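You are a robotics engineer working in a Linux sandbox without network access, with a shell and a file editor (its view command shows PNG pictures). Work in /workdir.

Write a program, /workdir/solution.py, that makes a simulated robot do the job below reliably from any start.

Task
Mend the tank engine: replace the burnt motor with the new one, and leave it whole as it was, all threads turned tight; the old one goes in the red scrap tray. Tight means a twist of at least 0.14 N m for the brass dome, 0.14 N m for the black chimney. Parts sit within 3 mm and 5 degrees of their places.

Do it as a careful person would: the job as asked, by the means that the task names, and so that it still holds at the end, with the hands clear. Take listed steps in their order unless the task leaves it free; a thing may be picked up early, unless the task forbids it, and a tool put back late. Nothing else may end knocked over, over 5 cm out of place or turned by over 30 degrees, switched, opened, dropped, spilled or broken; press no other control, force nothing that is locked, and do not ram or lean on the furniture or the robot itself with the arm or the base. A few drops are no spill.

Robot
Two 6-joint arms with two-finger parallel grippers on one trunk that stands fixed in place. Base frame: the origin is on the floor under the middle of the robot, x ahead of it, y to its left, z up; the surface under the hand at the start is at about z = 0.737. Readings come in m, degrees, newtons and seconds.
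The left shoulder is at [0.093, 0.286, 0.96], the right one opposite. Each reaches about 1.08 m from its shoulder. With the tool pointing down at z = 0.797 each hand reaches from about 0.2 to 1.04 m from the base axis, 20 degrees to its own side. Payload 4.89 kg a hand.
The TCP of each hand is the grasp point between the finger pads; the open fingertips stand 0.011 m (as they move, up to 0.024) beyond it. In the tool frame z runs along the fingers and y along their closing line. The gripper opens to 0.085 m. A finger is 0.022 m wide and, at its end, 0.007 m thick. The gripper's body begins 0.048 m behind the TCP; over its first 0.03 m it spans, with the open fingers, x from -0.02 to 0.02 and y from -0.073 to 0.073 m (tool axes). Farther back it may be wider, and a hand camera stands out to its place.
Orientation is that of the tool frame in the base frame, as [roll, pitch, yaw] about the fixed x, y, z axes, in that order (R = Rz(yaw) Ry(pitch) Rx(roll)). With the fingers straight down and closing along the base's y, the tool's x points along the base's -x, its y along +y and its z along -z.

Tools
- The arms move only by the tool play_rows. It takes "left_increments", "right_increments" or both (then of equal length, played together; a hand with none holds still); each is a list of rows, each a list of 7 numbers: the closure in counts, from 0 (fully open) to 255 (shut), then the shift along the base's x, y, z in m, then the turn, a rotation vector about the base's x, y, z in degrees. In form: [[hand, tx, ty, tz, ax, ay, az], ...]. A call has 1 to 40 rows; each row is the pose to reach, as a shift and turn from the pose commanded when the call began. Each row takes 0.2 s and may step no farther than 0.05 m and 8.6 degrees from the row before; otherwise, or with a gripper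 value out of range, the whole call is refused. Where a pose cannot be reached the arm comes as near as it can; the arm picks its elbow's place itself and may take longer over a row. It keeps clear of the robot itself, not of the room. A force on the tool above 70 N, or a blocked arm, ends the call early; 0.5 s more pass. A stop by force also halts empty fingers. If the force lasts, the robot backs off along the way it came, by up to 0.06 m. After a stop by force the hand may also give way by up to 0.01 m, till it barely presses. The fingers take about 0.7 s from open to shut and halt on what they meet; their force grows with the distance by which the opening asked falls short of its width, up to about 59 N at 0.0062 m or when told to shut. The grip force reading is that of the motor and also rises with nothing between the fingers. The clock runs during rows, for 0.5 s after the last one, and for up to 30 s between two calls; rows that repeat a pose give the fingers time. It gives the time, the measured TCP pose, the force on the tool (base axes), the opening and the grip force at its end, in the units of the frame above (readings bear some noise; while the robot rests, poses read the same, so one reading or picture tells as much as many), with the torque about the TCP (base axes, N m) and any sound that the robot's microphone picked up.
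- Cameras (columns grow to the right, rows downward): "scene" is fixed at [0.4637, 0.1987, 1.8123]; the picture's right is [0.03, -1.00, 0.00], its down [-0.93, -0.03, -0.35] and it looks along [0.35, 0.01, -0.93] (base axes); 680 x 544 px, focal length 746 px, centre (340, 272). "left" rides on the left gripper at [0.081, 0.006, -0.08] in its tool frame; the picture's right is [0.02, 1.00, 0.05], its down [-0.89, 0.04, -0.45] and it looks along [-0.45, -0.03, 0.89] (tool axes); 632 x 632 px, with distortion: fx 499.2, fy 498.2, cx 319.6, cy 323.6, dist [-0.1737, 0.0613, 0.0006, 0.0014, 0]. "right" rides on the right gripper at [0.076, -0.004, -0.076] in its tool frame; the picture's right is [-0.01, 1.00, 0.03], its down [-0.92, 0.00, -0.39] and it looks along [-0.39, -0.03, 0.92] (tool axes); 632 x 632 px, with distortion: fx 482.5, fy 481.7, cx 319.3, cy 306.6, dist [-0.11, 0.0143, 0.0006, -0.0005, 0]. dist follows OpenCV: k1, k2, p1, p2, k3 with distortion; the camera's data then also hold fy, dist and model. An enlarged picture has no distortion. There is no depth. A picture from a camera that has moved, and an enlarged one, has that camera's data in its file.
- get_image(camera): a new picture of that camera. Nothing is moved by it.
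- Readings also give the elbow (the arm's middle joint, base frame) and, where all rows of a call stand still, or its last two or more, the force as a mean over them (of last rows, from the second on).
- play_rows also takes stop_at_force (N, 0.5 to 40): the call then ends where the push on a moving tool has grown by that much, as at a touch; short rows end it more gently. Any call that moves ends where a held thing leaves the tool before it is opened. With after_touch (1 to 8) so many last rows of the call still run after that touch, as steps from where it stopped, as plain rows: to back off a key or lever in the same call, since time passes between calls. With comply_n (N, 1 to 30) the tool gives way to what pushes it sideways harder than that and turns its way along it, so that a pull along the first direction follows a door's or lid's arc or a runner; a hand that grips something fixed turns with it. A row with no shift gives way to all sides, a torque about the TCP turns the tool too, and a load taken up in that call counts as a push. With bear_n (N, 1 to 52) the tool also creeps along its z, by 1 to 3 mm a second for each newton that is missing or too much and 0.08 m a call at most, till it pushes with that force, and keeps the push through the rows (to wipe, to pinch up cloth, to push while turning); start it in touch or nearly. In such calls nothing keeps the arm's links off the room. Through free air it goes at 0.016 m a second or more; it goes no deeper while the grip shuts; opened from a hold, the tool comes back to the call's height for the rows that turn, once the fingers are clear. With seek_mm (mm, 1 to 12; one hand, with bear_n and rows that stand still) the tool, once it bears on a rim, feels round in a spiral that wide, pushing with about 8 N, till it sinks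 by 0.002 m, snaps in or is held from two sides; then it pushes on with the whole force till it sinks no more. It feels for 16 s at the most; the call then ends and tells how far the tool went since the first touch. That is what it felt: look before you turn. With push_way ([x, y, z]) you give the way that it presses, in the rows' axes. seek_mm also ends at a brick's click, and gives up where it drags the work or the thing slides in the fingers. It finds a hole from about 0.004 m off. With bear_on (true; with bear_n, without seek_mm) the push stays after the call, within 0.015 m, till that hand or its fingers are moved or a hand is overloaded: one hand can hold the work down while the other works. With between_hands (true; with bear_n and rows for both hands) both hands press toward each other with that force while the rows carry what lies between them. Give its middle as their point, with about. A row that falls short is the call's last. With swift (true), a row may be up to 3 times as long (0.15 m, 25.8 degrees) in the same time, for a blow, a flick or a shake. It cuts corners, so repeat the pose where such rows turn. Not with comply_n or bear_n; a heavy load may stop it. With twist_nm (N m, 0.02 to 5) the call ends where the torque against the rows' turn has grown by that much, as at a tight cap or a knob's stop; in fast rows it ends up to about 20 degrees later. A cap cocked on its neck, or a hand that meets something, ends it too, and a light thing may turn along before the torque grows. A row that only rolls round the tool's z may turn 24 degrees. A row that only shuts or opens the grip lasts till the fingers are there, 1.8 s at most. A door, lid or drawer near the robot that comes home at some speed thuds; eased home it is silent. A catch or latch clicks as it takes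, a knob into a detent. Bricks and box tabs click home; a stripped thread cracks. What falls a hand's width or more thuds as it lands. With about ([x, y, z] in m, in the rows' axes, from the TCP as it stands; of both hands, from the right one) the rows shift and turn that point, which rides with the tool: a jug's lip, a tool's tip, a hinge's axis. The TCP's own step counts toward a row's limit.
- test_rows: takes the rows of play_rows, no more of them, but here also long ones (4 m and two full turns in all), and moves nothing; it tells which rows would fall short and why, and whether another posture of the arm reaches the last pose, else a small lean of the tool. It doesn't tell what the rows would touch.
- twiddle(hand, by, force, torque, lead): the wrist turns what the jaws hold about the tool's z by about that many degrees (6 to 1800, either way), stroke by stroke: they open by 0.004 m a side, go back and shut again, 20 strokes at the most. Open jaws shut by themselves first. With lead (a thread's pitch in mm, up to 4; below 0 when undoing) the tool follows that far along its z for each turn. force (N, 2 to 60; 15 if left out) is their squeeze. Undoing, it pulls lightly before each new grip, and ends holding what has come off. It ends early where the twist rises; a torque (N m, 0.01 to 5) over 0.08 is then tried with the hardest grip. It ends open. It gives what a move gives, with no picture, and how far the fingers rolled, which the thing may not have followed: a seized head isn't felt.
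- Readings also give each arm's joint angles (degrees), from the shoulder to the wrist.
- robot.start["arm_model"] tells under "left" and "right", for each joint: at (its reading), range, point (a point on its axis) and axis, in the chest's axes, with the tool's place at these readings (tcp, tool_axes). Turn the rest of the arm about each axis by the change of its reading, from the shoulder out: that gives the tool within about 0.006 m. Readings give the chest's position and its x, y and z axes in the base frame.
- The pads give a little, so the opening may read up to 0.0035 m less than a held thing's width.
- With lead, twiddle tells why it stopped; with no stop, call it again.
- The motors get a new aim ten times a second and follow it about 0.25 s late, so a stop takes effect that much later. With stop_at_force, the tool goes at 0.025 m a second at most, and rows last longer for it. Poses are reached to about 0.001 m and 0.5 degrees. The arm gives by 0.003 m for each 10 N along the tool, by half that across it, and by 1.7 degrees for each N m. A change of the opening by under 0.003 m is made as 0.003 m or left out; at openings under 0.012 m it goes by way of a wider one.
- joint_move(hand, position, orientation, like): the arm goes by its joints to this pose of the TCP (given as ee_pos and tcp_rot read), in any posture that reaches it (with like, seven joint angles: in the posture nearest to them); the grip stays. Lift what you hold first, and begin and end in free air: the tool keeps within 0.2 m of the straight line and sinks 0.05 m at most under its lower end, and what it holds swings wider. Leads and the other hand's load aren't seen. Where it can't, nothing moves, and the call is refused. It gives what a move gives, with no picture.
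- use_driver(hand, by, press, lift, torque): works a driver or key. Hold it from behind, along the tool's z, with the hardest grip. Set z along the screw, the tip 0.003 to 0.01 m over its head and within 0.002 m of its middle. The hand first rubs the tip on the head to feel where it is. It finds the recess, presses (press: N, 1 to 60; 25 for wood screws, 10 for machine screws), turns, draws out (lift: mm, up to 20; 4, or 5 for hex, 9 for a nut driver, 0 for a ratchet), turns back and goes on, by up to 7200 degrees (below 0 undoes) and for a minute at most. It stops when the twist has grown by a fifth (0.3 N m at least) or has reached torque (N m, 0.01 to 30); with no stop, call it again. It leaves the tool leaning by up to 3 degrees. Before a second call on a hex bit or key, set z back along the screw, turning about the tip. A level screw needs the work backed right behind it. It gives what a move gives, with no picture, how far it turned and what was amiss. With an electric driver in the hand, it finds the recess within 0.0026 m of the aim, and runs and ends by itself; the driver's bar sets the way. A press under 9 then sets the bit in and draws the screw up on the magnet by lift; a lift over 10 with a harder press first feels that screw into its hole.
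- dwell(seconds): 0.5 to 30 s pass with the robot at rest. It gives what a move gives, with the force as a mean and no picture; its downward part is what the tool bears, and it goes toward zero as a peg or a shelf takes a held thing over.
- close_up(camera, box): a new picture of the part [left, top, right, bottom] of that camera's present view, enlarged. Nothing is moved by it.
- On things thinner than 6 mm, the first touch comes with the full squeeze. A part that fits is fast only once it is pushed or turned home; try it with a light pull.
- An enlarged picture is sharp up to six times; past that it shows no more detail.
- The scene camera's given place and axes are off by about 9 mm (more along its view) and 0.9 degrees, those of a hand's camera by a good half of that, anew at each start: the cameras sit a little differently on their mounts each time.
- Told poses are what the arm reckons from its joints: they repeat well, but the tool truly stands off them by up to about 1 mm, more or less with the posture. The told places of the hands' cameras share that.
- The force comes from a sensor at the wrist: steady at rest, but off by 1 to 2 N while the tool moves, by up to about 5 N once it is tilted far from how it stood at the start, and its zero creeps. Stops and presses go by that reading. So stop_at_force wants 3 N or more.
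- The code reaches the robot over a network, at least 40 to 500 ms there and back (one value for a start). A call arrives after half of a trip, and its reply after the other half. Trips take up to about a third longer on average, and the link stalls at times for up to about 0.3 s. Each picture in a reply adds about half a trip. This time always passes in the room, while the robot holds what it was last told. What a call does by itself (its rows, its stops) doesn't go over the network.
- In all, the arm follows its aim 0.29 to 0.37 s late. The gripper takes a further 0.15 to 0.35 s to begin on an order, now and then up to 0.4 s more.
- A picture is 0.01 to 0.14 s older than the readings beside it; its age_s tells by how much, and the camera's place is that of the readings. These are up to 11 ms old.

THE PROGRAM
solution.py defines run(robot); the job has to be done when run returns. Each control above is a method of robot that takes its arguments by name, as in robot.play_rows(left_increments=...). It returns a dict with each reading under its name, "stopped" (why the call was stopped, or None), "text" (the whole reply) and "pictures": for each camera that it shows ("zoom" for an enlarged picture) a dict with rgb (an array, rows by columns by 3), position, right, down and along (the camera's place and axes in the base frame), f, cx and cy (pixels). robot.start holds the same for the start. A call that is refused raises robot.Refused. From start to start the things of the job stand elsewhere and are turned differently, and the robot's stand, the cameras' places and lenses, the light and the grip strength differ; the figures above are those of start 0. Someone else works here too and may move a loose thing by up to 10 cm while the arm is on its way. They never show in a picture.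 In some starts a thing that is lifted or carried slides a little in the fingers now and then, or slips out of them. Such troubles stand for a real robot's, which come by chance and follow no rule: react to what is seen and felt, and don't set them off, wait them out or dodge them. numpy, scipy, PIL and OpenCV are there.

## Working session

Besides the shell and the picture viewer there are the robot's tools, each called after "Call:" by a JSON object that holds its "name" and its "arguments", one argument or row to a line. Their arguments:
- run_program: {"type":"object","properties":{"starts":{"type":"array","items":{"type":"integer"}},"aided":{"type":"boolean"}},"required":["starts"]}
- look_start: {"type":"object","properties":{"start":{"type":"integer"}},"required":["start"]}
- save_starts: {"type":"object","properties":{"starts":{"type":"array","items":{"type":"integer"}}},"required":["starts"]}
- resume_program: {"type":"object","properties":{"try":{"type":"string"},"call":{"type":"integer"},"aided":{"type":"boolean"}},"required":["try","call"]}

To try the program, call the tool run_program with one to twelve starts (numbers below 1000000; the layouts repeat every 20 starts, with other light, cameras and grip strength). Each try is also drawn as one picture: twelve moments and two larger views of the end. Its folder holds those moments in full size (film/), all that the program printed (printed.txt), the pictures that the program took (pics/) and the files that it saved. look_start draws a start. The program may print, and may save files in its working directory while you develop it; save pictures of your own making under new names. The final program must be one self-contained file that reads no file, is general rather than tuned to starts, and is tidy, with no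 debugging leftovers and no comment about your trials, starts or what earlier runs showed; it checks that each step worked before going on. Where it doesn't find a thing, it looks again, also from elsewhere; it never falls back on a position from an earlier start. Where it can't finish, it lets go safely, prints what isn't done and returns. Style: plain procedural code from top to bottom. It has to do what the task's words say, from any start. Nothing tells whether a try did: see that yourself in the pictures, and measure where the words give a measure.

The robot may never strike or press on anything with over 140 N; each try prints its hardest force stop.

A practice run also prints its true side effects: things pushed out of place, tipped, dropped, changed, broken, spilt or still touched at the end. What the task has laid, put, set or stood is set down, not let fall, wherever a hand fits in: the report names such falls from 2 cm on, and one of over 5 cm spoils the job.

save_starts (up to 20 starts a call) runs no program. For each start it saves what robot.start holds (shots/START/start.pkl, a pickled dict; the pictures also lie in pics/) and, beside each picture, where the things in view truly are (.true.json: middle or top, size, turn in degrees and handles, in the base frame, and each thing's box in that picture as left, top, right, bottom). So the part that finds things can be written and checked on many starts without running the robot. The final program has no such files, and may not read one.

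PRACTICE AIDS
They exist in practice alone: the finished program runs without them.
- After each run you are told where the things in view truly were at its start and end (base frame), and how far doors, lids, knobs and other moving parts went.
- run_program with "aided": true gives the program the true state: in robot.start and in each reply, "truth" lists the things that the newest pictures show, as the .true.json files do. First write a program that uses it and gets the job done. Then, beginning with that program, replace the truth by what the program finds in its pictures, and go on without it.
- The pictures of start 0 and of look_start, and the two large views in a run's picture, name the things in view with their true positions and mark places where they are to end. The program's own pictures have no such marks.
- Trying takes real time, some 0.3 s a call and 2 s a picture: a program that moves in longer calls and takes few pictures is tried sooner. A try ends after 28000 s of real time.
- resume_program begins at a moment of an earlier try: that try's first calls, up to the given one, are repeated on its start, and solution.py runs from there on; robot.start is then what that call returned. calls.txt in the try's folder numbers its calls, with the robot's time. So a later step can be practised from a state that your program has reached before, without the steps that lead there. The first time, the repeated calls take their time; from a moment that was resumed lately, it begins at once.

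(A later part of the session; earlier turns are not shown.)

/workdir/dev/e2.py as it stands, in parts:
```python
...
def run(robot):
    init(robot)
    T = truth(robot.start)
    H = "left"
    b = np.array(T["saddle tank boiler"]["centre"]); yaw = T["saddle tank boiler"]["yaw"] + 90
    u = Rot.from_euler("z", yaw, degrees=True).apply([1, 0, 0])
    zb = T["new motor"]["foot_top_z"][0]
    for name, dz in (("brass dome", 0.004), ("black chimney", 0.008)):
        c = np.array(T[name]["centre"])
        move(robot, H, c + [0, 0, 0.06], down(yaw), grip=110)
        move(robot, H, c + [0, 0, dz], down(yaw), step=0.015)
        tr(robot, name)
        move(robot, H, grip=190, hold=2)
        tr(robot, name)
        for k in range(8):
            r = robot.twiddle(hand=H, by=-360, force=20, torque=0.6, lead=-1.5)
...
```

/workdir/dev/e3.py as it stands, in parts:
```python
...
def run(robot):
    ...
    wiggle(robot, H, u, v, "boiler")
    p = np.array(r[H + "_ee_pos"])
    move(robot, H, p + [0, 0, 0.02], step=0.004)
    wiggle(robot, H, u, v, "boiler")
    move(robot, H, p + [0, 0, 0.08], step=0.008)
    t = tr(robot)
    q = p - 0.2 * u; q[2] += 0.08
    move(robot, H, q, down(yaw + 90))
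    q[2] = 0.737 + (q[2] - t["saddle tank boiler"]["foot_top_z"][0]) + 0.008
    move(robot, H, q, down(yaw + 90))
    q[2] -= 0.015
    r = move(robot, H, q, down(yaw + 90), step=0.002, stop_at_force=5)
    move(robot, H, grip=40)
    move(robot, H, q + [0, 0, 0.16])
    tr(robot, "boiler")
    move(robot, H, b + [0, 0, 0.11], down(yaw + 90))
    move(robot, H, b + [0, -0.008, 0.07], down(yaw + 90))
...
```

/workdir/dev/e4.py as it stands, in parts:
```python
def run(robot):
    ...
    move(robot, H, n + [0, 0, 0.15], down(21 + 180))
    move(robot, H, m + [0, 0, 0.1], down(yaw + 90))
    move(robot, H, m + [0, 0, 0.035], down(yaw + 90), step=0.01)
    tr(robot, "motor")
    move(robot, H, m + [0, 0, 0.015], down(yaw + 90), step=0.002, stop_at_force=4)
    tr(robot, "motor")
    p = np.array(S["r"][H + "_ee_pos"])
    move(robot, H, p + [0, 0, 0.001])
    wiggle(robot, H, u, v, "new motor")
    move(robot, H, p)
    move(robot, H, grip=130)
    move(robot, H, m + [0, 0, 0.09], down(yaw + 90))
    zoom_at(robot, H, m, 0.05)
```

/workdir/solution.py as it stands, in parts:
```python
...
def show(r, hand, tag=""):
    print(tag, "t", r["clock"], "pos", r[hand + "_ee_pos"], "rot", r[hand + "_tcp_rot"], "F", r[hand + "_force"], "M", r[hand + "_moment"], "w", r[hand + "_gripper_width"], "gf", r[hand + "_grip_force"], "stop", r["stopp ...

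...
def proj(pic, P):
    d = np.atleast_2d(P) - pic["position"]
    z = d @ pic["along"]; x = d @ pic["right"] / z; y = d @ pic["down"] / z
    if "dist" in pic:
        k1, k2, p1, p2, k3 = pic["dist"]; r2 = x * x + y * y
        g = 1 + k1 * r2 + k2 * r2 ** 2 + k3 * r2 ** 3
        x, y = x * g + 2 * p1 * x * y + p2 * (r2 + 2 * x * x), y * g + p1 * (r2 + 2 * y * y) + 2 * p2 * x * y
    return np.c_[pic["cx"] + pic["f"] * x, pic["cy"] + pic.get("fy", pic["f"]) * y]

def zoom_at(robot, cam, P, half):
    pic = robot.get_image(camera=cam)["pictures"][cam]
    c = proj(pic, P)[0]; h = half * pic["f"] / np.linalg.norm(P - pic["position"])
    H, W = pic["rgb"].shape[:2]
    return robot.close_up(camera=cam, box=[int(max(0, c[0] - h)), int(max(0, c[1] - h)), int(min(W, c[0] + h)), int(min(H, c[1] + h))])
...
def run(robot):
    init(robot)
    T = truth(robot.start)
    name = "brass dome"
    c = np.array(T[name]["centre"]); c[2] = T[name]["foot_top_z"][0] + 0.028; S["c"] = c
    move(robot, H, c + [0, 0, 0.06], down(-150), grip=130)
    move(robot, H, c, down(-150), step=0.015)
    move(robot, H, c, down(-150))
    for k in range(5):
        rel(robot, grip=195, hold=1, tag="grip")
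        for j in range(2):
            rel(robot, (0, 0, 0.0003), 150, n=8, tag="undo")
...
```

```bash
cd /workdir; cat > dev/a_head.py <<'EOF'
"""Mend the tank engine: open it up, swap the burnt motor for the new one, close it again.

Lengths are in metres and angles in degrees. A pose is a 4 x 4 matrix. A part's own frame has
its origin in the middle of its underside, x toward the engine's front and z up.
"""
import cv2
import numpy as np
from scipy.spatial.transform import Rotation

HANDS = ("left", "right")
UP = np.array([0.0, 0.0, 1.0])
FINGERS_DOWN = np.diag([1.0, -1.0, -1.0, 1.0])
FULL_OPENING = 0.085
WRIST_LIMIT = 170.0
JOINTS = [0, 1, 3, 4, 5, 6]

state = {}
EOF
cat > dev/b_geom.py <<'EOF'


# ---------------------------------------------------------------- poses

def frame(position=(0, 0, 0), yaw=0.0, pitch=0.0, roll=0.0):
    pose = np.eye(4)
    pose[:3, :3] = Rotation.from_euler("xyz", [roll, pitch, yaw], degrees=True).as_matrix()
    pose[:3, 3] = position
    return pose


def inverse(pose):
    return np.linalg.inv(pose)


def carry(pose, points):
    """Points given in a pose's frame, in the frame in which the pose is given."""
    return np.asarray(points) @ pose[:3, :3].T + pose[:3, 3]


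def moved(pose, shift=(0, 0, 0), turn=(0, 0, 0)):
    """The pose shifted, and turned about its origin by a rotation vector, in the outer axes."""
    new = pose.copy()
    new[:3, :3] = cv2.Rodrigues(np.radians(np.asarray(turn, float)))[0] @ pose[:3, :3]
    new[:3, 3] += shift
    return new


def turn_between(first, second):
    return Rotation.from_matrix(second[:3, :3] @ first[:3, :3].T).as_rotvec(degrees=True)


def length(vector):
    return float(np.linalg.norm(vector))


def unit(vectors):
    return vectors / (np.linalg.norm(vectors, axis=-1, keepdims=True) + 1e-12)


def heading(pose):
    return float(np.degrees(np.arctan2(pose[1, 0], pose[0, 0])))


def angle_between(first, second):
    return float(np.degrees(np.arccos(np.clip(unit(first) @ unit(second), -1, 1))))


def hand_down(position, yaw):
    """A tool pose with the fingers straight down and the camera on the side given by yaw."""
    return frame(position, yaw) @ FINGERS_DOWN
EOF
cat > dev/c_arm.py <<'EOF'


# ---------------------------------------------------------------- the arms

def reading(hand, name):
    return np.array(state["readings"][hand + "_" + name], float)


def tool(hand):
    roll, pitch, yaw = reading(hand, "tcp_rot")
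    return frame(reading(hand, "ee_pos"), yaw, pitch, roll)


def other(hand):
    return HANDS[1 - HANDS.index(hand)]


def arm_pose(hand, joints):
    """The tool's pose at these joint angles, and how each joint moves it."""
    model = state["robot"].start["arm_model"][hand]
    chain = frame(state["readings"]["chest position"])
    axes, points = [], []
    for j in JOINTS:
        axis, point = np.array(model["axis"][j]), np.array(model["point"][j])
        axes.append(chain[:3, :3] @ axis)
        points.append(carry(chain, point))
        link = moved(np.eye(4), turn=axis * (joints[j] - model["at"][j]))
        link[:3, 3] = point - link[:3, :3] @ point
        chain = chain @ link
    tip = np.eye(4)
    tip[:3, :3], tip[:3, 3] = np.array(model["tool_axes"]).T, model["tcp"]
    pose = chain @ tip
    return pose, np.hstack([np.cross(axes, pose[:3, 3] - np.array(points)), axes]).T


def joints_for(hand, pose, joints=None):
    """Joint angles that reach the pose, the wrist's roll unbounded; None if it is out of reach."""
    joints = np.array(state["robot"].start["arm_model"][hand]["at"] if joints is None else joints)
    roll = arm_pose(hand, joints)[0][:3, :2].T @ pose[:3, 0]
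    spin = arm_pose(hand, joints)[1][3:, 5] @ arm_pose(hand, joints)[0][:3, 2]
    joints[6] += np.degrees(np.arctan2(roll[1], roll[0])) * np.sign(spin)
    for _ in range(30):
        now, rates = arm_pose(hand, joints)
        miss = np.r_[pose[:3, 3] - now[:3, 3], np.radians(turn_between(now, pose))]
        if length(miss) < 2e-4:
            return joints if 12 < joints[3] < 155 and 20 < joints[5] < 160 else None
        step = np.linalg.solve(rates.T @ rates + 1e-5 * np.eye(6), rates.T @ miss)
        joints[JOINTS] += np.degrees(step) * min(1.0, 0.4 / np.abs(step).max())
    return None


def can_reach(hand, *poses):
    for pose in poses:
        joints = joints_for(hand, pose)
        if joints is None or abs((joints[6] + 180) % 360 - 180) > WRIST_LIMIT + 2:
            return False
    return True


def wrist_room(hand):
    """How far the downward tool can still roll: (clockwise, anticlockwise), seen from above."""
    joints = reading(hand, "joint angles")
    angle = joints[6] * np.sign(arm_pose(hand, joints)[1][5, 5])
    return WRIST_LIMIT + angle, WRIST_LIMIT - angle


def row(hand, shift=(0, 0, 0), turn=(0, 0, 0)):
    closure = 255 * (1 - np.clip(state["opening"][hand] / FULL_OPENING, 0, 1))
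    return [int(round(closure)), *map(float, shift), *map(float, turn)]


def play(hand, rows, **limits):
    """Play rows with one hand; tell whether the call was stopped."""
    reply = state["robot"].play_rows(**{hand + "_increments": rows}, **limits)
    state["readings"] = reply
    return bool(reply["stopped"])


def set_jaws(hand, opening):
    state["opening"][hand] = opening
    play(hand, [row(hand)])
    return float(reading(hand, "gripper_width"))


def slide(hand, shift, pace=0.02, **limits):
    """Shift the tool in a straight line, by at most pace in a row."""
    count = int(np.clip(np.ceil(length(shift) / pace), 1, 40))
    return play(hand, [row(hand, np.asarray(shift) * (k + 1) / count) for k in range(count)], **limits)


def leg(hand, first, last, joints, pace):
    """Poses from first to last, rolling the way that the wrist allows, and the joints at the end."""
    joints = joints_for(hand, last, joints)
    if joints is None:
        raise RuntimeError("a pose is out of the %s arm's reach" % hand)
    tilt = unit(np.cross(first[:3, 2], last[:3, 2])) * angle_between(first[:3, 2], last[:3, 2])
    roll = heading(inverse(moved(first, turn=tilt)) @ last)
    wraps = 360 * np.round(joints[6] / 360)
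    joints[6] -= wraps
    roll -= wraps * np.sign(arm_pose(hand, joints)[1][3:, 5] @ last[:3, 2])
    shift = last[:3, 3] - first[:3, 3]
    count = int(np.ceil(max(1, length(shift) / pace, np.hypot(roll, length(tilt)) / 8.4)))
    shares = np.arange(1, count + 1) / count
    return [moved(first @ frame(yaw=roll * s), shift * s, tilt * s) for s in shares], joints


def glide(hand, *waypoints, pace=0.04):
    """Move the tool through free air along straight legs; tell whether it was stopped."""
    begin, joints = tool(hand), reading(hand, "joint angles")
    path = [begin]
    for waypoint in waypoints:
        poses, joints = leg(hand, path[-1], waypoint, joints, pace)
        path += poses
    for k in range(0, len(path) - 1, 40):
        rows = [row(hand, pose[:3, 3] - path[k][:3, 3], turn_between(path[k], pose))
                for pose in path[k + 1:k + 41]]
        if play(hand, rows):
            return True
    return False


def settle(hand, pose):
    """Take out what is left of the way to a pose that has to be met exactly."""
    for _ in range(2):
        now = tool(hand)
        if length(pose[:3, 3] - now[:3, 3]) > 0.0003 or length(turn_between(now, pose)) > 0.35:
            glide(hand, pose, pace=0.02)


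def aloft(hand, pose):
    """The pose raised to the height at which a load clears the engine, drawn in where need be."""
    pose = moved(pose, UP * max(0.0, state["safe height"] - pose[2, 3]))
    base = state["robot"].start["arm_model"][hand]["point"][0]
    inward = unit((base - pose[:3, 3]) * [1, 1, 0])
    for _ in range(15):
        if joints_for(hand, pose) is not None:
            break
        pose = moved(pose, 0.01 * inward)
    return pose


def rest_pose(hand):
    return hand_down([0.40, 0.50 if hand == "left" else -0.50, 1.05], 180)


def retire(hand):
    """Take a hand out of the way."""
    if length(tool(hand)[:3, 3] - rest_pose(hand)[:3, 3]) > 0.02:
        glide(hand, aloft(hand, tool(hand)), rest_pose(hand), pace=0.048)


def travel(hand, goal):
    """Go up, across and down to a pose in free air; tell whether the move was stopped."""
    retire(other(hand))
    now = tool(hand)
    if length((goal - now)[:2, 3]) < 0.02 and length(turn_between(now, goal)) < 20:
        return glide(hand, goal)
    route = [now]
    for pose in (aloft(hand, now), aloft(hand, goal), goal):
        if np.abs(pose - route[-1]).max() > 1e-6:
            route.append(pose)
    return glide(hand, *route[1:])
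EOF
cat > dev/aided1.py <<'EOF'

import pickle
TRUE = {"dome": "brass dome", "chimney": "black chimney", "boiler": "saddle tank boiler", "bar": "brass clamp bar",
        "old motor": "burnt motor", "new motor": "new motor", "chassis": "tank engine chassis"}
GRIP = {"dome": (0.0285, 0.0235), "chimney": (0.040, 0.0215), "boiler": (0.039, 0.050), "bar": (0.0265, 0.0215), "old motor": (0.032, 0.025), "new motor": (0.032, 0.025)}
LOG = []; TR = {}

def proj(pic, P):
    d = np.atleast_2d(P) - pic["position"]
    z = d @ pic["along"]; x = d @ pic["right"] / z; y = d @ pic["down"] / z
    return np.c_[pic["cx"] + pic["f"] * x, pic["cy"] + pic["f"] * y], z

def campose(pic):
    T = np.eye(4); T[:3, :3] = np.array([pic["right"], pic["down"], pic["along"]]).T; T[:3, 3] = pic["position"]; return T

def snap(cam, tag, P=None, half=0.05):
    robot = state["robot"]
    if P is None: r = robot.get_image(camera=cam); pic = r["pictures"][cam]
    else:
        p0 = dict(robot.start["pictures"][cam])
        if cam != "scene":
            C = tool(cam) @ state["mount"][cam]
            p0.update(position=C[:3, 3], right=C[:3, 0], down=C[:3, 1], along=C[:3, 2])
        c, z = proj(p0, P); H, W = p0["rgb"].shape[:2]; h = min(half * p0["f"] / z[0], H / 2 - 1); c = np.clip(c[0], h, [W - h, H - h])
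        r = robot.close_up(camera=cam, box=[int(c[0] - h), int(c[1] - h), int(c[0] + h), int(c[1] + h)]); pic = r["pictures"]["zoom"]
    for x in r["truth"]: TR[x["name"]] = x
    LOG.append(dict(tag=tag, cam=cam, pic={k: v for k, v in pic.items() if k != "rgb"}, truth=r["truth"], readings={k: v for k, v in state["readings"].items() if k not in ("pictures", "text", "truth", "arm_model")}))

def true_pose(n):
    x = TR[TRUE[n]]; s = state["s"]
    T = frame([*x["centre"][:2], x["centre"][2] - x["size"][2] / 2], x["yaw"])
    if "motor" in n: T = T @ frame([0.0055 * s, 0, 0])
    if n == "chassis": T = frame(x["centre"], x["yaw"]) @ frame([0.0342 * s, 0, -0.0149 * s])
    return T

def say(hand, n, tag):
    x = TR[TRUE[n]]
    print("%6.1f %-9s %-8s inhand" % (state["readings"]["clock"], n, tag), (carry(inverse(tool(hand)), x["centre"]) * 1000).round(1), "tilt", x["tilt"], "at", x["centre"], x["yaw"], "w", reading(hand, "gripper_width"), "F", reading(hand, "force"))

_play = play
def play(hand, rows, **limits):
    s = _play(hand, rows, **limits)
    r = state["readings"]
    ex = [l for l in r["text"].split("\n") if not l.startswith(("left_", "right_", "chest", "clock", "left joints", "right joints")) and "as much as was asked" not in l]
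    if ex: print("      %.1f TEXT" % r["clock"], ex)
    return s

def grasp_of(n, P): return P @ frame([0, 0, GRIP[n][0]]) @ FINGERS_DOWN

def pick(hand, n, yaw=None, lift=0.03, views=True):
    for attempt in range(3):
        P = true_pose(n)
        if yaw is not None: P = frame(P[:3, 3], yaw)
        state["opening"][hand] = GRIP[n][1] + 0.02
        if views:
            for d in (50, -50, 0):
                V = hand_down(P[:3, 3] + UP * 0.18, heading(P) + d)
                if can_reach(hand, V): travel(hand, V); break
            snap(hand, n + " wide"); say(hand, n, "wide")
        for k in range(3):
            P = true_pose(n)
            if yaw is not None: P = frame(P[:3, 3], yaw)
            travel(hand, moved(grasp_of(n, P), UP * (0.08 if n == "boiler" else 0.062)))
            snap(hand, n + " hover", P[:3, 3] + UP * 0.015, 0.1 if n in ("boiler", "bar") or not views else 0.045); say(hand, n, "hover")
            if length(true_pose(n)[:3, 3] - P[:3, 3]) < 0.002: break
        G = grasp_of(n, P)
        glide(hand, moved(G, UP * 0.035))
        slide(hand, G[:3, 3] - tool(hand)[:3, 3], 0.005, stop_at_force=6)
        w = set_jaws(hand, GRIP[n][1] - 0.008)
        snap(hand, n + " gripped", P[:3, 3] + UP * 0.015, 0.1 if n in ("boiler", "bar") else 0.04); say(hand, n, "gripped")
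        slide(hand, UP * lift, 0.01)
        snap(hand, n + " lifted", P[:3, 3] + UP * (0.015 + lift), 0.1 if n in ("boiler", "bar") else 0.04); say(hand, n, "lifted")
        if reading(hand, "gripper_width") > GRIP[n][1] - 0.004: return
    raise RuntimeError("pick " + n)

def inhand(hand, n):
    G = inverse(grasp_of(n, np.eye(4)))
    d = carry(inverse(tool(hand)), true_pose(n)[:3, 3])
    if length(d - G[:3, 3]) > 0.02: raise KeyError("lost " + n)
    G[0, 3], G[2, 3] = d[0], d[2]
    return G

def put(hand, n, goal, above=0.0, release=True):
    G = inhand(hand, n)
    travel(hand, moved(goal @ inverse(G), UP * (above + 0.012)))
    snap(hand, n + " over", goal[:3, 3] + UP * (0.02 + above), 0.1 if n in ("boiler", "bar") else 0.05); say(hand, n, "over")
    G = inhand(hand, n)
    for off in [(0, 0)] + [(0.0011 * np.cos(a), 0.0011 * np.sin(a)) for a in np.arange(6) * 1.047]:
        T = moved(goal @ inverse(G), [*off, 0])
        if above: settle(hand, moved(T, UP * (above + 0.004)))
        slide(hand, UP * (T[2, 3] - tool(hand)[2, 3] - (0.003 if above else 0.02)), 0.002 if above < 0.02 else 0.004, stop_at_force=4 if above < 0.02 else 6)
        left = tool(hand)[2, 3] - T[2, 3]
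        print("       put left %.1f" % (left * 1000))
        if not above or left < 0.0025: break
        slide(hand, UP * (above + 0.004 - left))
    if release:
        set_jaws(hand, GRIP[n][1] + 0.016)
        slide(hand, UP * (0.08 if n == "boiler" else 0.065))
        snap(hand, n + " placed", goal[:3, 3] + UP * 0.015, 0.1 if n in ("boiler", "bar") else 0.06); say(hand, n, "placed")

def roll_rows(hand, start, end, z0, z1, step=23.5):
    c = int(max(1, np.ceil(abs(end - start) / step)))
    return [row(hand, UP * (z0 + (z1 - z0) * (k + 1) / c), UP * (start + (end - start) * (k + 1) / c)) for k in range(c)]

def unscrew(hand, n):
    E = true_pose("chassis")
    state["opening"][hand] = 0.04
    G = grasp_of(n, frame(true_pose(n)[:3, 3], heading(E) - 90))
    travel(hand, moved(G, UP * 0.045))
    snap(hand, n + " seated", G[:3, 3] - UP * 0.03, 0.07); say(hand, n, "seated")
    G = grasp_of(n, frame(true_pose(n)[:3, 3], heading(E) - 90))
    glide(hand, G, pace=0.015)
    total = 0
    while total < 1250:
        state["opening"][hand] = 0.036
        play(hand, [row(hand)] + roll_rows(hand, 0, -wrist_room(hand)[0], 0, 0))
        settle(hand, hand_down(G[:3, 3] + UP * total / 360 * 0.0007, heading(tool(hand))))
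        a = min(wrist_room(hand)[1], 1251 - total)
        state["opening"][hand] = GRIP[n][1] - 0.006
        play(hand, [row(hand)] + roll_rows(hand, 0, a, 0, a / 360 * 0.0007))
        print("       undo", a, reading(hand, "force"), reading(hand, "moment"), reading(hand, "gripper_width"), reading(hand, "grip_force"))
        total += a
    print("       pull", slide(hand, UP * 0.012, 0.002, stop_at_force=3.5))
    slide(hand, UP * 0.015)
    snap(hand, n + " lifted", tool(hand)[:3, 3] - UP * 0.02, 0.04); say(hand, n, "lifted")

def screw(hand, n):
    total = 0
    for k in range(7):
        a = wrist_room(hand)[0]
        state["opening"][hand] = GRIP[n][1] * state["s"] - 0.003
        stop = play(hand, [row(hand)] + roll_rows(hand, 0, -a, 0, -a / 360 * 0.0007, 20 if total + a < 850 else 9), twist_nm=0.08)
        total += a - wrist_room(hand)[0]
        print("       do", total, tool(hand)[2, 3], reading(hand, "force"), reading(hand, "moment"), reading(hand, "gripper_width"), reading(hand, "grip_force"))
        if stop and wrist_room(hand)[0] > 25: break
        state["opening"][hand] = 0.036
        play(hand, [row(hand)] + roll_rows(hand, 0, wrist_room(hand)[1], 0, 0))
    set_jaws(hand, 0.015)
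    for k in range(12):
        play(hand, [row(hand, turn=-2 * UP)] * 2)
        print("       tight", reading(hand, "moment")[2], heading(tool(hand)))
        if reading(hand, "moment")[2] > 0.24: break
    set_jaws(hand, 0.04)
    slide(hand, UP * 0.045)
    snap(hand, n + " tight", tool(hand)[:3, 3] - UP * 0.07, 0.07); say(hand, n, "tight")

def shift_part(hand, n, goal, yaw=None, lift=0.03, above=0.0, views=True, release=True, held=False):
    for k in range(3):
        try:
            if not held: pick(hand, n, yaw, lift, views)
            put(hand, n, goal() if callable(goal) else goal, above, release); return
        except KeyError as e:
            print("LOST", e); held = False; views = True
            state["opening"][hand] = 0.06
            glide(hand, aloft(hand, tool(hand))); snap(hand, n + " lost"); retire(hand); snap("scene", n + " lost"); say(hand, n, "lost")
            if TR[TRUE[n]]["tilt"] > 25: raise RuntimeError("tipped")

def job(robot):
    state.update(robot=robot, readings=robot.start, opening={h: 0.085 for h in HANDS})
    state["mount"] = {h: inverse(tool(h)) @ campose(robot.start["pictures"][h]) for h in HANDS}
    for x in robot.start["truth"]: TR[x["name"]] = x
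    s = state["s"] = TR["saddle tank boiler"]["size"][0] / 0.150
    E = true_pose("boiler") @ frame([0.0085 * s, 0, 0])
    state["safe height"] = E[2, 3] + 0.13
    W = "left" if E[1, 3] > 0 else "right"; y = heading(E)
    for d, o, tilt in ((-180, 0.085, 0), (-135, 0.02, 0), (-90, 0.05, 25), (-90, 0.085, 0), (-45, 0.02, 0), (0, 0.05, 0)):
        V = frame(E[:3, 3] + UP * 0.03, y + d, tilt) @ frame([0, 0, 0.12]) @ FINGERS_DOWN
        state["opening"][W] = o
        travel(W, aloft(W, V)); snap(W, "engine")
    snap("scene", "scene")
    spots = {"dome": (-0.04, -0.09, -0.05), "chimney": (0.045, -0.09, -0.05), "boiler": (-0.01, -0.21, -0.063), "bar": (-0.01, -0.31, -0.063)}
    hands = {}
    for n in ("dome", "chimney"):
        hands[n] = h = W if can_reach(W, hand_down(true_pose(n)[:3, 3] + UP * 0.086, 180)) else other(W)
        unscrew(h, n)
        shift_part(h, n, E @ frame(spots[n], -90), y - 90, held=True)
    shift_part(W, "boiler", E @ frame(spots["boiler"]), lift=0.08, views=False)
    travel(W, hand_down(E[:3, 3] + UP * 0.13, y)); snap(W, "open", E[:3, 3] + UP * 0.02, 0.1)
    shift_part(W, "bar", E @ frame(spots["bar"]), lift=0.055, views=False)
    t = np.array(TR["engine scrap"]["top"])
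    def tray(h):
        t = np.array(TR["engine scrap"]["top"])
        return frame(t + 0.015 * unit((np.array(robot.start["arm_model"][h]["point"][0]) - t) * [1, 1, 0]), y)
    if W == "left": shift_part(W, "old motor", lambda: tray(W), lift=0.08, views=False)
    else:
        shift_part(W, "old motor", E @ frame((-0.13, -0.10, -0.05)), lift=0.08, views=False)
        if can_reach("left", moved(grasp_of("old motor", tray("left")), UP * 0.065)): shift_part("left", "old motor", lambda: tray("left"))
    if not can_reach(W, moved(grasp_of("new motor", true_pose("new motor")), UP * 0.07)):
        P = true_pose("new motor"); flip = 0 if can_reach("right", grasp_of("new motor", P)) else 180
        shift_part("right", "new motor", E @ frame((0.14, -0.10, -0.05), -90), heading(P) + flip)
    seat = lambda x, z, yaw=0: (lambda: true_pose("chassis") @ frame([x * s, 0, z * s], yaw))
    shift_part(W, "new motor", seat(0.001, 0), above=0.007)
    shift_part(W, "bar", seat(0, 0.0205), above=0.042)
    shift_part(W, "boiler", seat(-0.0085, 0), above=0.07)
    for n, x in (("dome", -0.0422), ("chimney", 0.0422)):
        shift_part(hands[n], n, seat(x, 0.0545, -90), y - 90, above=0.008, release=False)
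        screw(hands[n], n)
    retire("left"); retire("right"); snap("scene", "end")

def run(robot):
    try: job(robot)
    finally: pickle.dump(LOG, open("log.pkl", "wb"))
EOF
cat dev/a_head.py dev/b_geom.py dev/c_arm.py dev/aided1.py > solution.py; python3 - <<'EOF'
import pickle,types,time
exec(open('/workdir/solution.py').read())
st=pickle.load(open('/workdir/shots/0/start.pkl','rb'))
state.update(robot=types.SimpleNamespace(start=st),readings=st)
t=time.time()
print(joints_for('left',hand_down([0.8004,0.0232,0.8996],-23.7)), wrist_room('left'), wrist_room('right'))
print(joints_for('right',hand_down([0.5,-0.35,1.0],180)),joints_for('right',hand_down([0.95,0.35,1.0],180)),time.time()-t)
EOF
```

```text
[1.90049931e+01 5.38704450e+01 1.00000000e-02 4.62478999e+01
 1.00117714e+02 9.00014338e+01 1.75299052e+02] (np.float64(156.2), np.float64(183.8)) (np.float64(148.6), np.float64(191.4))
[ -8.45243732  -5.52414495   0.         116.60047517 111.08448138
  90.00142306  -8.45232019] None 0.012389183044433594
```

Call:
{"name": "run_program", "arguments": {
  "starts": [1,7,8,13],
  "aided": true
}}

```text
start 1: the program ran to its end; ended at 546 s after 303 calls; force stops 0; side effects: none; picture: runs/009_start1/film.png
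truly, at the start (base frame, m): new motor middle [0.604, -0.366, 0.756], turned -135.0 degrees; saddle tank boiler middle [0.698, -0.129, 0.821], turned -93.0 degrees; brass dome middle [0.7, -0.096, 0.858], turned -93.0 degrees; black chimney middle [0.695, -0.178, 0.864], turned -164.0 degrees; engine scrap top [0.788, 0.162, 0.75], turned 56.0 degrees; tank engine chassis middle [0.7, -0.104, 0.81], turned -93.0 degrees; red scrap tray middle [0.788, 0.162, 0.758], turned 56.0 degrees
truly, at the end (base frame, m): brass clamp bar middle [0.698, -0.137, 0.821], turned -94.0 degrees; saddle tank boiler middle [0.697, -0.129, 0.821], turned -94.0 degrees; brass dome middle [0.7, -0.096, 0.858], turned 6.0 degrees; black chimney middle [0.695, -0.178, 0.864], turned -58.0 degrees; burnt motor middle [0.773, 0.172, 0.76], turned -93.0 degrees; engine scrap top [0.786, 0.162, 0.75], turned 56.0 degrees
-0.093, 0.758] -3.0 w 0.0228 F [ 0.  -0.3  0.3]
 375.8 dome      lifted   inhand [-0.8  0.5 17. ] tilt 0 at [0.609, -0.093, 0.788] -3.0 w 0.0228 F [ 0.  -0.7 -0.9]
 378.4 dome      over     inhand [-1.   0.1 17.9] tilt 0 at [0.7, -0.095, 0.88] -4.0 w 0.0228 F [-0.1 -0.1 -0.6]
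       put left 4.0
       put left 4.0
       put left 5.1
       put left 5.1
       put left 5.1
       put left -1.1
       do 149.0 0.8772 [ 1.6 -1.2 -1.2] [ 0.07 -0.06  0.03] 0.0228 23.8
       do 488.79999999999995 0.8763 [ 0.4  0.4 -0.2] [ 0.11 -0.03  0.04] 0.0224 16.1
       do 828.9 0.8758 [ 2.5 -1.3  0.1] [-0.08 -0.13  0.06] 0.0224 15.9
      450.6 TEXT ['stopped in row 29 (right hand): the torque grew by the amount asked; the commanded pose is now the measured one']
       do 1072.0 0.8754 [ 1.3 -0.5  0.1] [ 0.1  -0.08 -0.04] 0.0224 16.1
       tight 0.09 121.9
       tight 0.1 119.99999999999999
       tight 0.14 118.00000000000001
       tight 0.18 116.00000000000001
       tight 0.2 114.1
       tight 0.19 112.4
       tight 0.29 110.10000000000001
 463.7 dome      tight    inhand [-0.5  0.9 62.4] tilt 0 at [0.7, -0.096, 0.858] 6.0 w 0.0404 F [-0.1 -0.1 -0.3]
 467.9 chimney   wide     inhand [  1.   -1.  162.9] tilt 0 at [0.605, -0.177, 0.763] -67.0 w 0.0404 F [ 0.1  0.1 -0.4]
 470.7 chimney   hover    inhand [-0.1 -0.  85. ] tilt 0 at [0.605, -0.177, 0.763] -67.0 w 0.0404 F [0.  0.  0.3]
 476.9 chimney   gripped  inhand [-0.3 -0.  22.9] tilt 0 at [0.605, -0.177, 0.763] -67.0 w 0.0216 F [-0.4 -0.4 -0.1]
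 478.7 chimney   lifted   inhand [-1.3 -0.  22.9] tilt 0 at [0.606, -0.177, 0.793] -67.0 w 0.0216 F [-0.3 -0.5 -0.6]
 481.3 chimney   over     inhand [-0.4 -0.1 23.3] tilt 0 at [0.693, -0.179, 0.886] -68.0 w 0.0216 F [ 0.3 -0.6  0. ]
       put left -0.8
       do 157.0 0.8885 [ 1.9  2.  -0.9] [ 0.05 -0.12  0.05] 0.0216 24.3
       do 496.79999999999995 0.8875 [-0.3  0.1  0.1] [ 0.11 -0.02  0.03] 0.0216 16.4
       do 836.8 0.8868 [-0.7  1.1 -0.7] [ 0.04 -0.07  0.04] 0.0212 16.5
      528.4 TEXT ['stopped in row 28 (right hand): the torque grew by the amount asked; the commanded pose is now the measured one']
       do 1062.7 0.8866 [ 1.9  1.3 -1.3] [ 0.05 -0.04 -0.05] 0.0212 15.7
       tight 0.1 132.4
       tight 0.11 130.5
       tight 0.16 128.6
       tight 0.18 126.7
       tight 0.21 124.8
       tight 0.22 122.50000000000001
       tight 0.27 120.9
 542.4 chimney   tight    inhand [-0.2  1.  68.3] tilt 0 at [0.695, -0.178, 0.864] -58.0 w 0.04 F [ 0.  -0.3 -0.7]

start 7: the program ran to its end; ended at 412 s after 238 calls; force stops 0; side effects: none; picture: runs/009_start7/film.png
truly, at the start (base frame, m): new motor middle [0.711, -0.123, 0.767], turned 150.0 degrees; saddle tank boiler middle [0.745, 0.11, 0.834], turned -81.0 degrees; brass dome middle [0.74, 0.144, 0.874], turned -139.0 degrees; black chimney middle [0.753, 0.06, 0.879], turned -81.0 degrees; engine scrap top [0.804, 0.409, 0.761], turned -159.0 degrees; red scrap tray middle [0.804, 0.409, 0.768], turned -159.0 degrees
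truly, at the end (base frame, m): saddle tank boiler middle [0.746, 0.109, 0.834], turned -82.0 degrees; brass dome middle [0.741, 0.143, 0.873], turned -174.0 degrees; black chimney middle [0.753, 0.059, 0.879], turned -110.0 degrees; burnt motor middle [0.789, 0.416, 0.771], turned -81.0 degrees; engine scrap top [0.804, 0.409, 0.761], turned -159.0 degrees
e      gripped  inhand [-0.  -0.1 16. ] tilt 0 at [0.651, 0.127, 0.769] -9.0 w 0.0237 F [0.7 0.2 0.8]
 269.7 dome      lifted   inhand [ 0.1 -0.1 16. ] tilt 0 at [0.651, 0.127, 0.8] -9.0 w 0.0237 F [ 0.3 -0.1 -1. ]
 272.0 dome      over     inhand [-0.3 -0.8 16.3] tilt 1 at [0.742, 0.144, 0.895] -10.0 w 0.0237 F [ 0.3  0.2 -0.8]
       put left 0.0
       do 189.5 0.8916 [-2.2  1.7 -0.3] [-0.01  0.06  0.03] 0.0237 20.8
       do 530.0 0.8914 [ 0.3 -0.4 -0.2] [-0.03  0.   -0.02] 0.0237 22.7
       do 870.5 0.8902 [0.1 0.3 0.3] [-0.08  0.    0.02] 0.0237 22.8
       do 1211.1 0.8894 [0.2 0.3 0.2] [-0.06  0.02  0.02] 0.0237 23.4
      324.1 TEXT ['stopped in row 6 (left hand): the torque grew by the amount asked; the commanded pose is now the measured one']
       do 1236.3999999999999 0.8895 [-0.2  0.3  0.1] [-0.02  0.01 -0.14] 0.0237 23.8
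       tight 0.19 -47.699999999999996
       tight 0.04 -49.900000000000006
       tight 0.18 -51.70000000000001
       tight 0.23 -53.5
       tight 0.28 -55.599999999999994
 333.0 dome      tight    inhand [ 0.5  0.4 61.8] tilt 0 at [0.74, 0.143, 0.873] -174.0 w 0.0396 F [-0.2 -0.1 -0.5]
 335.6 chimney   wide     inhand [  0.8  -0.2 162.3] tilt 0 at [0.665, 0.043, 0.775] 56.0 w 0.0396 F [0.4 0.1 0.3]
 337.9 chimney   hover    inhand [-0.1  0.4 83.4] tilt 0 at [0.665, 0.043, 0.775] 56.0 w 0.0396 F [-0.4  0.5  0.6]
 343.2 chimney   gripped  inhand [ 0.9 -0.1 21.9] tilt 0 at [0.664, 0.043, 0.775] 56.0 w 0.0221 F [-0.2 -0.1  0.7]
 344.5 chimney   lifted   inhand [ 0.7 -0.2 22.2] tilt 0 at [0.664, 0.043, 0.804] 56.0 w 0.0221 F [-0.1 -0.3 -0.3]
 346.7 chimney   over     inhand [ 0.6 -0.  22.3] tilt 0 at [0.752, 0.058, 0.902] 56.0 w 0.0221 F [-0.3  0.   0. ]
       put left -0.2
       do 195.2 0.9033 [-2.   1.5  0.6] [ 0.2  -0.03  0.01] 0.0221 21.4
       do 535.7 0.9031 [-0.6  0.1  0.3] [-0.02 -0.07  0.03] 0.0223 22.9
       do 876.5 0.9021 [-0.6  0.2  0.1] [-0.02 -0.08  0.03] 0.0223 22.9
       do 1216.3 0.9015 [-0.4  0.4  0.6] [-0.06 -0.03 -0.02] 0.0221 22.5
      398.5 TEXT ['stopped in row 5 (left hand): the torque grew by the amount asked; the commanded pose is now the measured one']
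       do 1234.6999999999998 0.9016 [1.1 0.8 0. ] [-0.03  0.01 -0.11] 0.0221 23.6
       tight 0.14 -47.8
       tight 0.2 -49.6
       tight 0.21 -51.50000000000001
       tight 0.24 -53.6
       tight 0.3 -55.49999999999999
 407.9 chimney   tight    inhand [-0.5 -0.2 67.6] tilt 0 at [0.753, 0.059, 0.879] -110.0 w 0.0405 F [-0.2  0.  -0.5]

start 8: the program crashed; ended at 168 s after 110 calls; force stops 1, the hardest at 103 N; side effects: engine chassis was pushed out of place; picture: runs/009_start8/film.png
truly, at the start (base frame, m): new motor middle [0.659, -0.068, 0.754], turned -112.0 degrees; saddle tank boiler middle [0.72, 0.143, 0.819], turned -82.0 degrees; brass dome middle [0.716, 0.176, 0.857], turned 175.0 degrees; black chimney middle [0.727, 0.094, 0.862], turned -82.0 degrees; engine scrap top [0.76, 0.445, 0.748], turned -32.0 degrees; red scrap tray middle [0.76, 0.445, 0.756], turned -32.0 degrees; tank engine chassis middle [0.717, 0.168, 0.808], turned -82.0 degrees; engine project board middle [0.736, 0.171, 0.76], turned -82.0 degrees
truly, at the end (base frame, m): new motor middle [0.658, -0.072, 0.754], turned -112.0 degrees; saddle tank boiler middle [0.519, 0.116, 0.799], turned -82.0 degrees; brass dome middle [0.626, 0.157, 0.756], turned -58.0 degrees; black chimney middle [0.526, 0.067, 0.844], turned 80.0 degrees; engine scrap top [0.76, 0.44, 0.748], turned -32.0 degrees; engine project board middle [0.735, 0.166, 0.76], turned -82.0 degrees; tank engine chassis middle [0.515, 0.14, 0.788], turned -82.0 degrees; engine leaflet middle [1.001, 0.188, 0.864], turned -80.0 degrees; red scrap tray middle [0.76, 0.44, 0.756], turned -32.0 degrees
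145.6 TEXT ['stops so far: 1, the hardest at 103 N']
      147.9 TEXT ['stops so far: 1, the hardest at 103 N']
      149.6 TEXT ['stops so far: 1, the hardest at 103 N']
 149.6 bar       gripped  inhand [ 0.1  0.2 20.9] tilt 0 at [0.722, 0.135, 0.819] -82.0 w 0.0139 F [0.2 0.2 0.3]
      151.6 TEXT ['stops so far: 1, the hardest at 103 N']
 151.6 bar       lifted   inhand [ 0.2  0.4 75.7] tilt 0 at [0.722, 0.135, 0.819] -82.0 w 0.0139 F [ 0.   0.1 -0.8]
      153.2 TEXT ['stops so far: 1, the hardest at 103 N']
 153.2 bar       hover    inhand [ 0.1  0.3 82.5] tilt 0 at [0.722, 0.135, 0.819] -82.0 w 0.042 F [0.7 0.4 0.2]
      154.2 TEXT ['stops so far: 1, the hardest at 103 N']
      156.5 TEXT ['stops so far: 1, the hardest at 103 N']
      157.7 TEXT ['stops so far: 1, the hardest at 103 N']
 157.7 bar       gripped  inhand [-0.5  0.2 20.5] tilt 0 at [0.722, 0.135, 0.819] -82.0 w 0.0139 F [-0.2  0.1  0.2]
      159.7 TEXT ['stops so far: 1, the hardest at 103 N']
 159.7 bar       lifted   inhand [-0.6  0.3 75.9] tilt 0 at [0.722, 0.135, 0.819] -82.0 w 0.0139 F [ 0.1 -0.5 -0.7]
      161.3 TEXT ['stops so far: 1, the hardest at 103 N']
 161.3 bar       hover    inhand [ 0.1  0.3 83.3] tilt 0 at [0.722, 0.135, 0.819] -82.0 w 0.042 F [ 0.5  0.3 -0.7]
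      162.3 TEXT ['stops so far: 1, the hardest at 103 N']
      164.4 TEXT ['stops so far: 1, the hardest at 103 N']
      165.8 TEXT ['stops so far: 1, the hardest at 103 N']
 165.8 bar       gripped  inhand [ 0.   0.2 20.8] tilt 0 at [0.722, 0.135, 0.819] -82.0 w 0.0139 F [0.6 0.7 0.3]
      167.7 TEXT ['stops so far: 1, the hardest at 103 N']
 167.7 bar       lifted   inhand [ 0.   0.2 75.5] tilt 0 at [0.722, 0.135, 0.819] -82.0 w 0.0139 F [ 0.2  0.1 -0.3]
Traceback (most recent call last):
  File "solution.py", line 431, in run
    try: job(robot)
         ~~~^^^^^^^
  File "solution.py", line 409, in job
    shift_part(W, "bar", E @ frame(spots["bar"]), lift=0.055, views=False)
    ~~~~~~~~~~^^^^^^^^^^^^^^^^^^^^^^^^^^^^^^^^^^^^^^^^^^^^^^^^^^^^^^^^^^^^
  File "solution.py", line 380, in shift_part
    if not held: pick(hand, n, yaw, lift, views)
                 ~~~~^^^^^^^^^^^^^^^^^^^^^^^^^^^
  File "solution.py", line 304, in pick
    raise RuntimeError("pick " + n)
RuntimeError: pick bar

start 13: the program ran to its end; ended at 544 s after 275 calls; force stops 0; side effects: none; picture: runs/009_start13/film.png
truly, at the start (base frame, m): new motor middle [0.763, -0.36, 0.765], turned 18.0 degrees; saddle tank boiler middle [0.818, -0.151, 0.83], turned -93.0 degrees; brass dome middle [0.82, -0.118, 0.867], turned -93.0 degrees; black chimney middle [0.815, -0.2, 0.873], turned -93.0 degrees; engine scrap top [0.899, 0.115, 0.759], turned 21.0 degrees; tank engine chassis middle [0.819, -0.126, 0.819], turned -93.0 degrees; red scrap tray middle [0.899, 0.115, 0.766], turned 21.0 degrees; engine project board middle [0.838, -0.127, 0.771], turned -93.0 degrees
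truly, at the end (base frame, m): brass clamp bar middle [0.817, -0.161, 0.83], turned -94.0 degrees; saddle tank boiler middle [0.817, -0.152, 0.83], turned -94.0 degrees; brass dome middle [0.82, -0.119, 0.867], turned -171.0 degrees; black chimney middle [0.814, -0.201, 0.873], turned -164.0 degrees; burnt motor middle [0.885, 0.126, 0.769], turned -93.0 degrees; engine scrap top [0.899, 0.115, 0.759], turned 21.0 degrees
 w 0.0439 F [-0.4  0.3 -0.4]
 384.5 dome      hover    inhand [-0.6  0.9 78.3] tilt 0 at [0.724, -0.033, 0.767] 1.0 w 0.0439 F [-0.4 -0.6  0.1]
 391.2 dome      gripped  inhand [-0.8  0.3 16.7] tilt 0 at [0.724, -0.033, 0.767] 2.0 w 0.0227 F [-0.4  0.3  0.5]
 393.2 dome      lifted   inhand [-1.3 -0.5 16.5] tilt 0 at [0.725, -0.034, 0.797] 2.0 w 0.0227 F [-0.4  0.1 -1.2]
 396.5 dome      over     inhand [-0.6  0.4 17.4] tilt 0 at [0.819, -0.117, 0.889] 0.0 w 0.0227 F [ 0.   0.  -0.4]
       put left -0.6
       do 153.7 0.8862 [ 2.6 -0.6  0. ] [-0.02 -0.05  0.02] 0.0227 22.0
       do 493.4 0.8854 [-0.7  0.2  0.2] [-0.03 -0.11  0.01] 0.0227 17.9
       do 833.5 0.8845 [-0.6 -0.1  0.3] [ 0.   -0.07 -0.02] 0.0224 16.3
       do 1174.0 0.884 [-0.3  0.2  0.2] [-0.02 -0.04 -0.01] 0.0227 20.4
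      447.7 TEXT ['stopped in row 10 (right hand): the torque grew by the amount asked; the commanded pose is now the measured one']
       do 1244.9 0.884 [ 0.2  0.3 -0.3] [-0.07 -0.08 -0.14] 0.0224 16.9
       tight 0.19 -69.8
       tight 0.25 -71.4
 455.1 dome      tight    inhand [-0.  -0.5 62.2] tilt 0 at [0.82, -0.118, 0.867] -171.0 w 0.0404 F [ 0.  -0.3  0. ]
 458.3 chimney   wide     inhand [ -0.6   0.4 162.9] tilt 0 at [0.725, -0.2, 0.772] 9.0 w 0.0404 F [ 0.   0.1 -0.1]
 461.3 chimney   hover    inhand [ 0.4 -1.1 84.6] tilt 0 at [0.725, -0.2, 0.772] 9.0 w 0.0404 F [-0.4  0.1  0.1]
 467.9 chimney   gripped  inhand [-0.4  0.1 23.2] tilt 0 at [0.725, -0.2, 0.772] 9.0 w 0.0216 F [-0.1  0.   0.2]
 470.5 chimney   lifted   inhand [-0.6  0.1 22.9] tilt 0 at [0.725, -0.2, 0.802] 9.0 w 0.0216 F [-0.2  0.2 -0.4]
 473.3 chimney   over     inhand [-1.4 -0.4 22.7] tilt 1 at [0.815, -0.201, 0.896] 8.0 w 0.0216 F [-0.5  0.2  0.4]
       put left 0.4
       do 159.5 0.8981 [ 2.6  1.7 -0.6] [-0.09 -0.17  0.  ] 0.0216 21.8
       do 499.6 0.8968 [-0.2  2.2 -0.2] [-0.07  0.04  0.  ] 0.0216 17.3
       do 839.6 0.8964 [-0.1  1.8  0.3] [0.11 0.05 0.02] 0.0212 17.3
       do 1180.1 0.896 [0.3 1.4 0.4] [0.13 0.11 0.  ] 0.0212 17.5
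      526.8 TEXT ['stopped in row 10 (right hand): the torque grew by the amount asked; the commanded pose is now the measured one']
       do 1243.6999999999998 0.8958 [1.7 0.4 0. ] [ 0.01  0.   -0.11] 0.0216 18.4
       tight 0.12 -68.9
       tight 0.17 -70.59999999999998
       tight 0.18 -72.4
       tight 0.2 -74.5
       tight 0.25 -76.5
 539.1 chimney   tight    inhand [ 2.7 -1.2 68.2] tilt 0 at [0.814, -0.201, 0.873] -164.0 w 0.04 F [-0.5  0.2  0.2]
```

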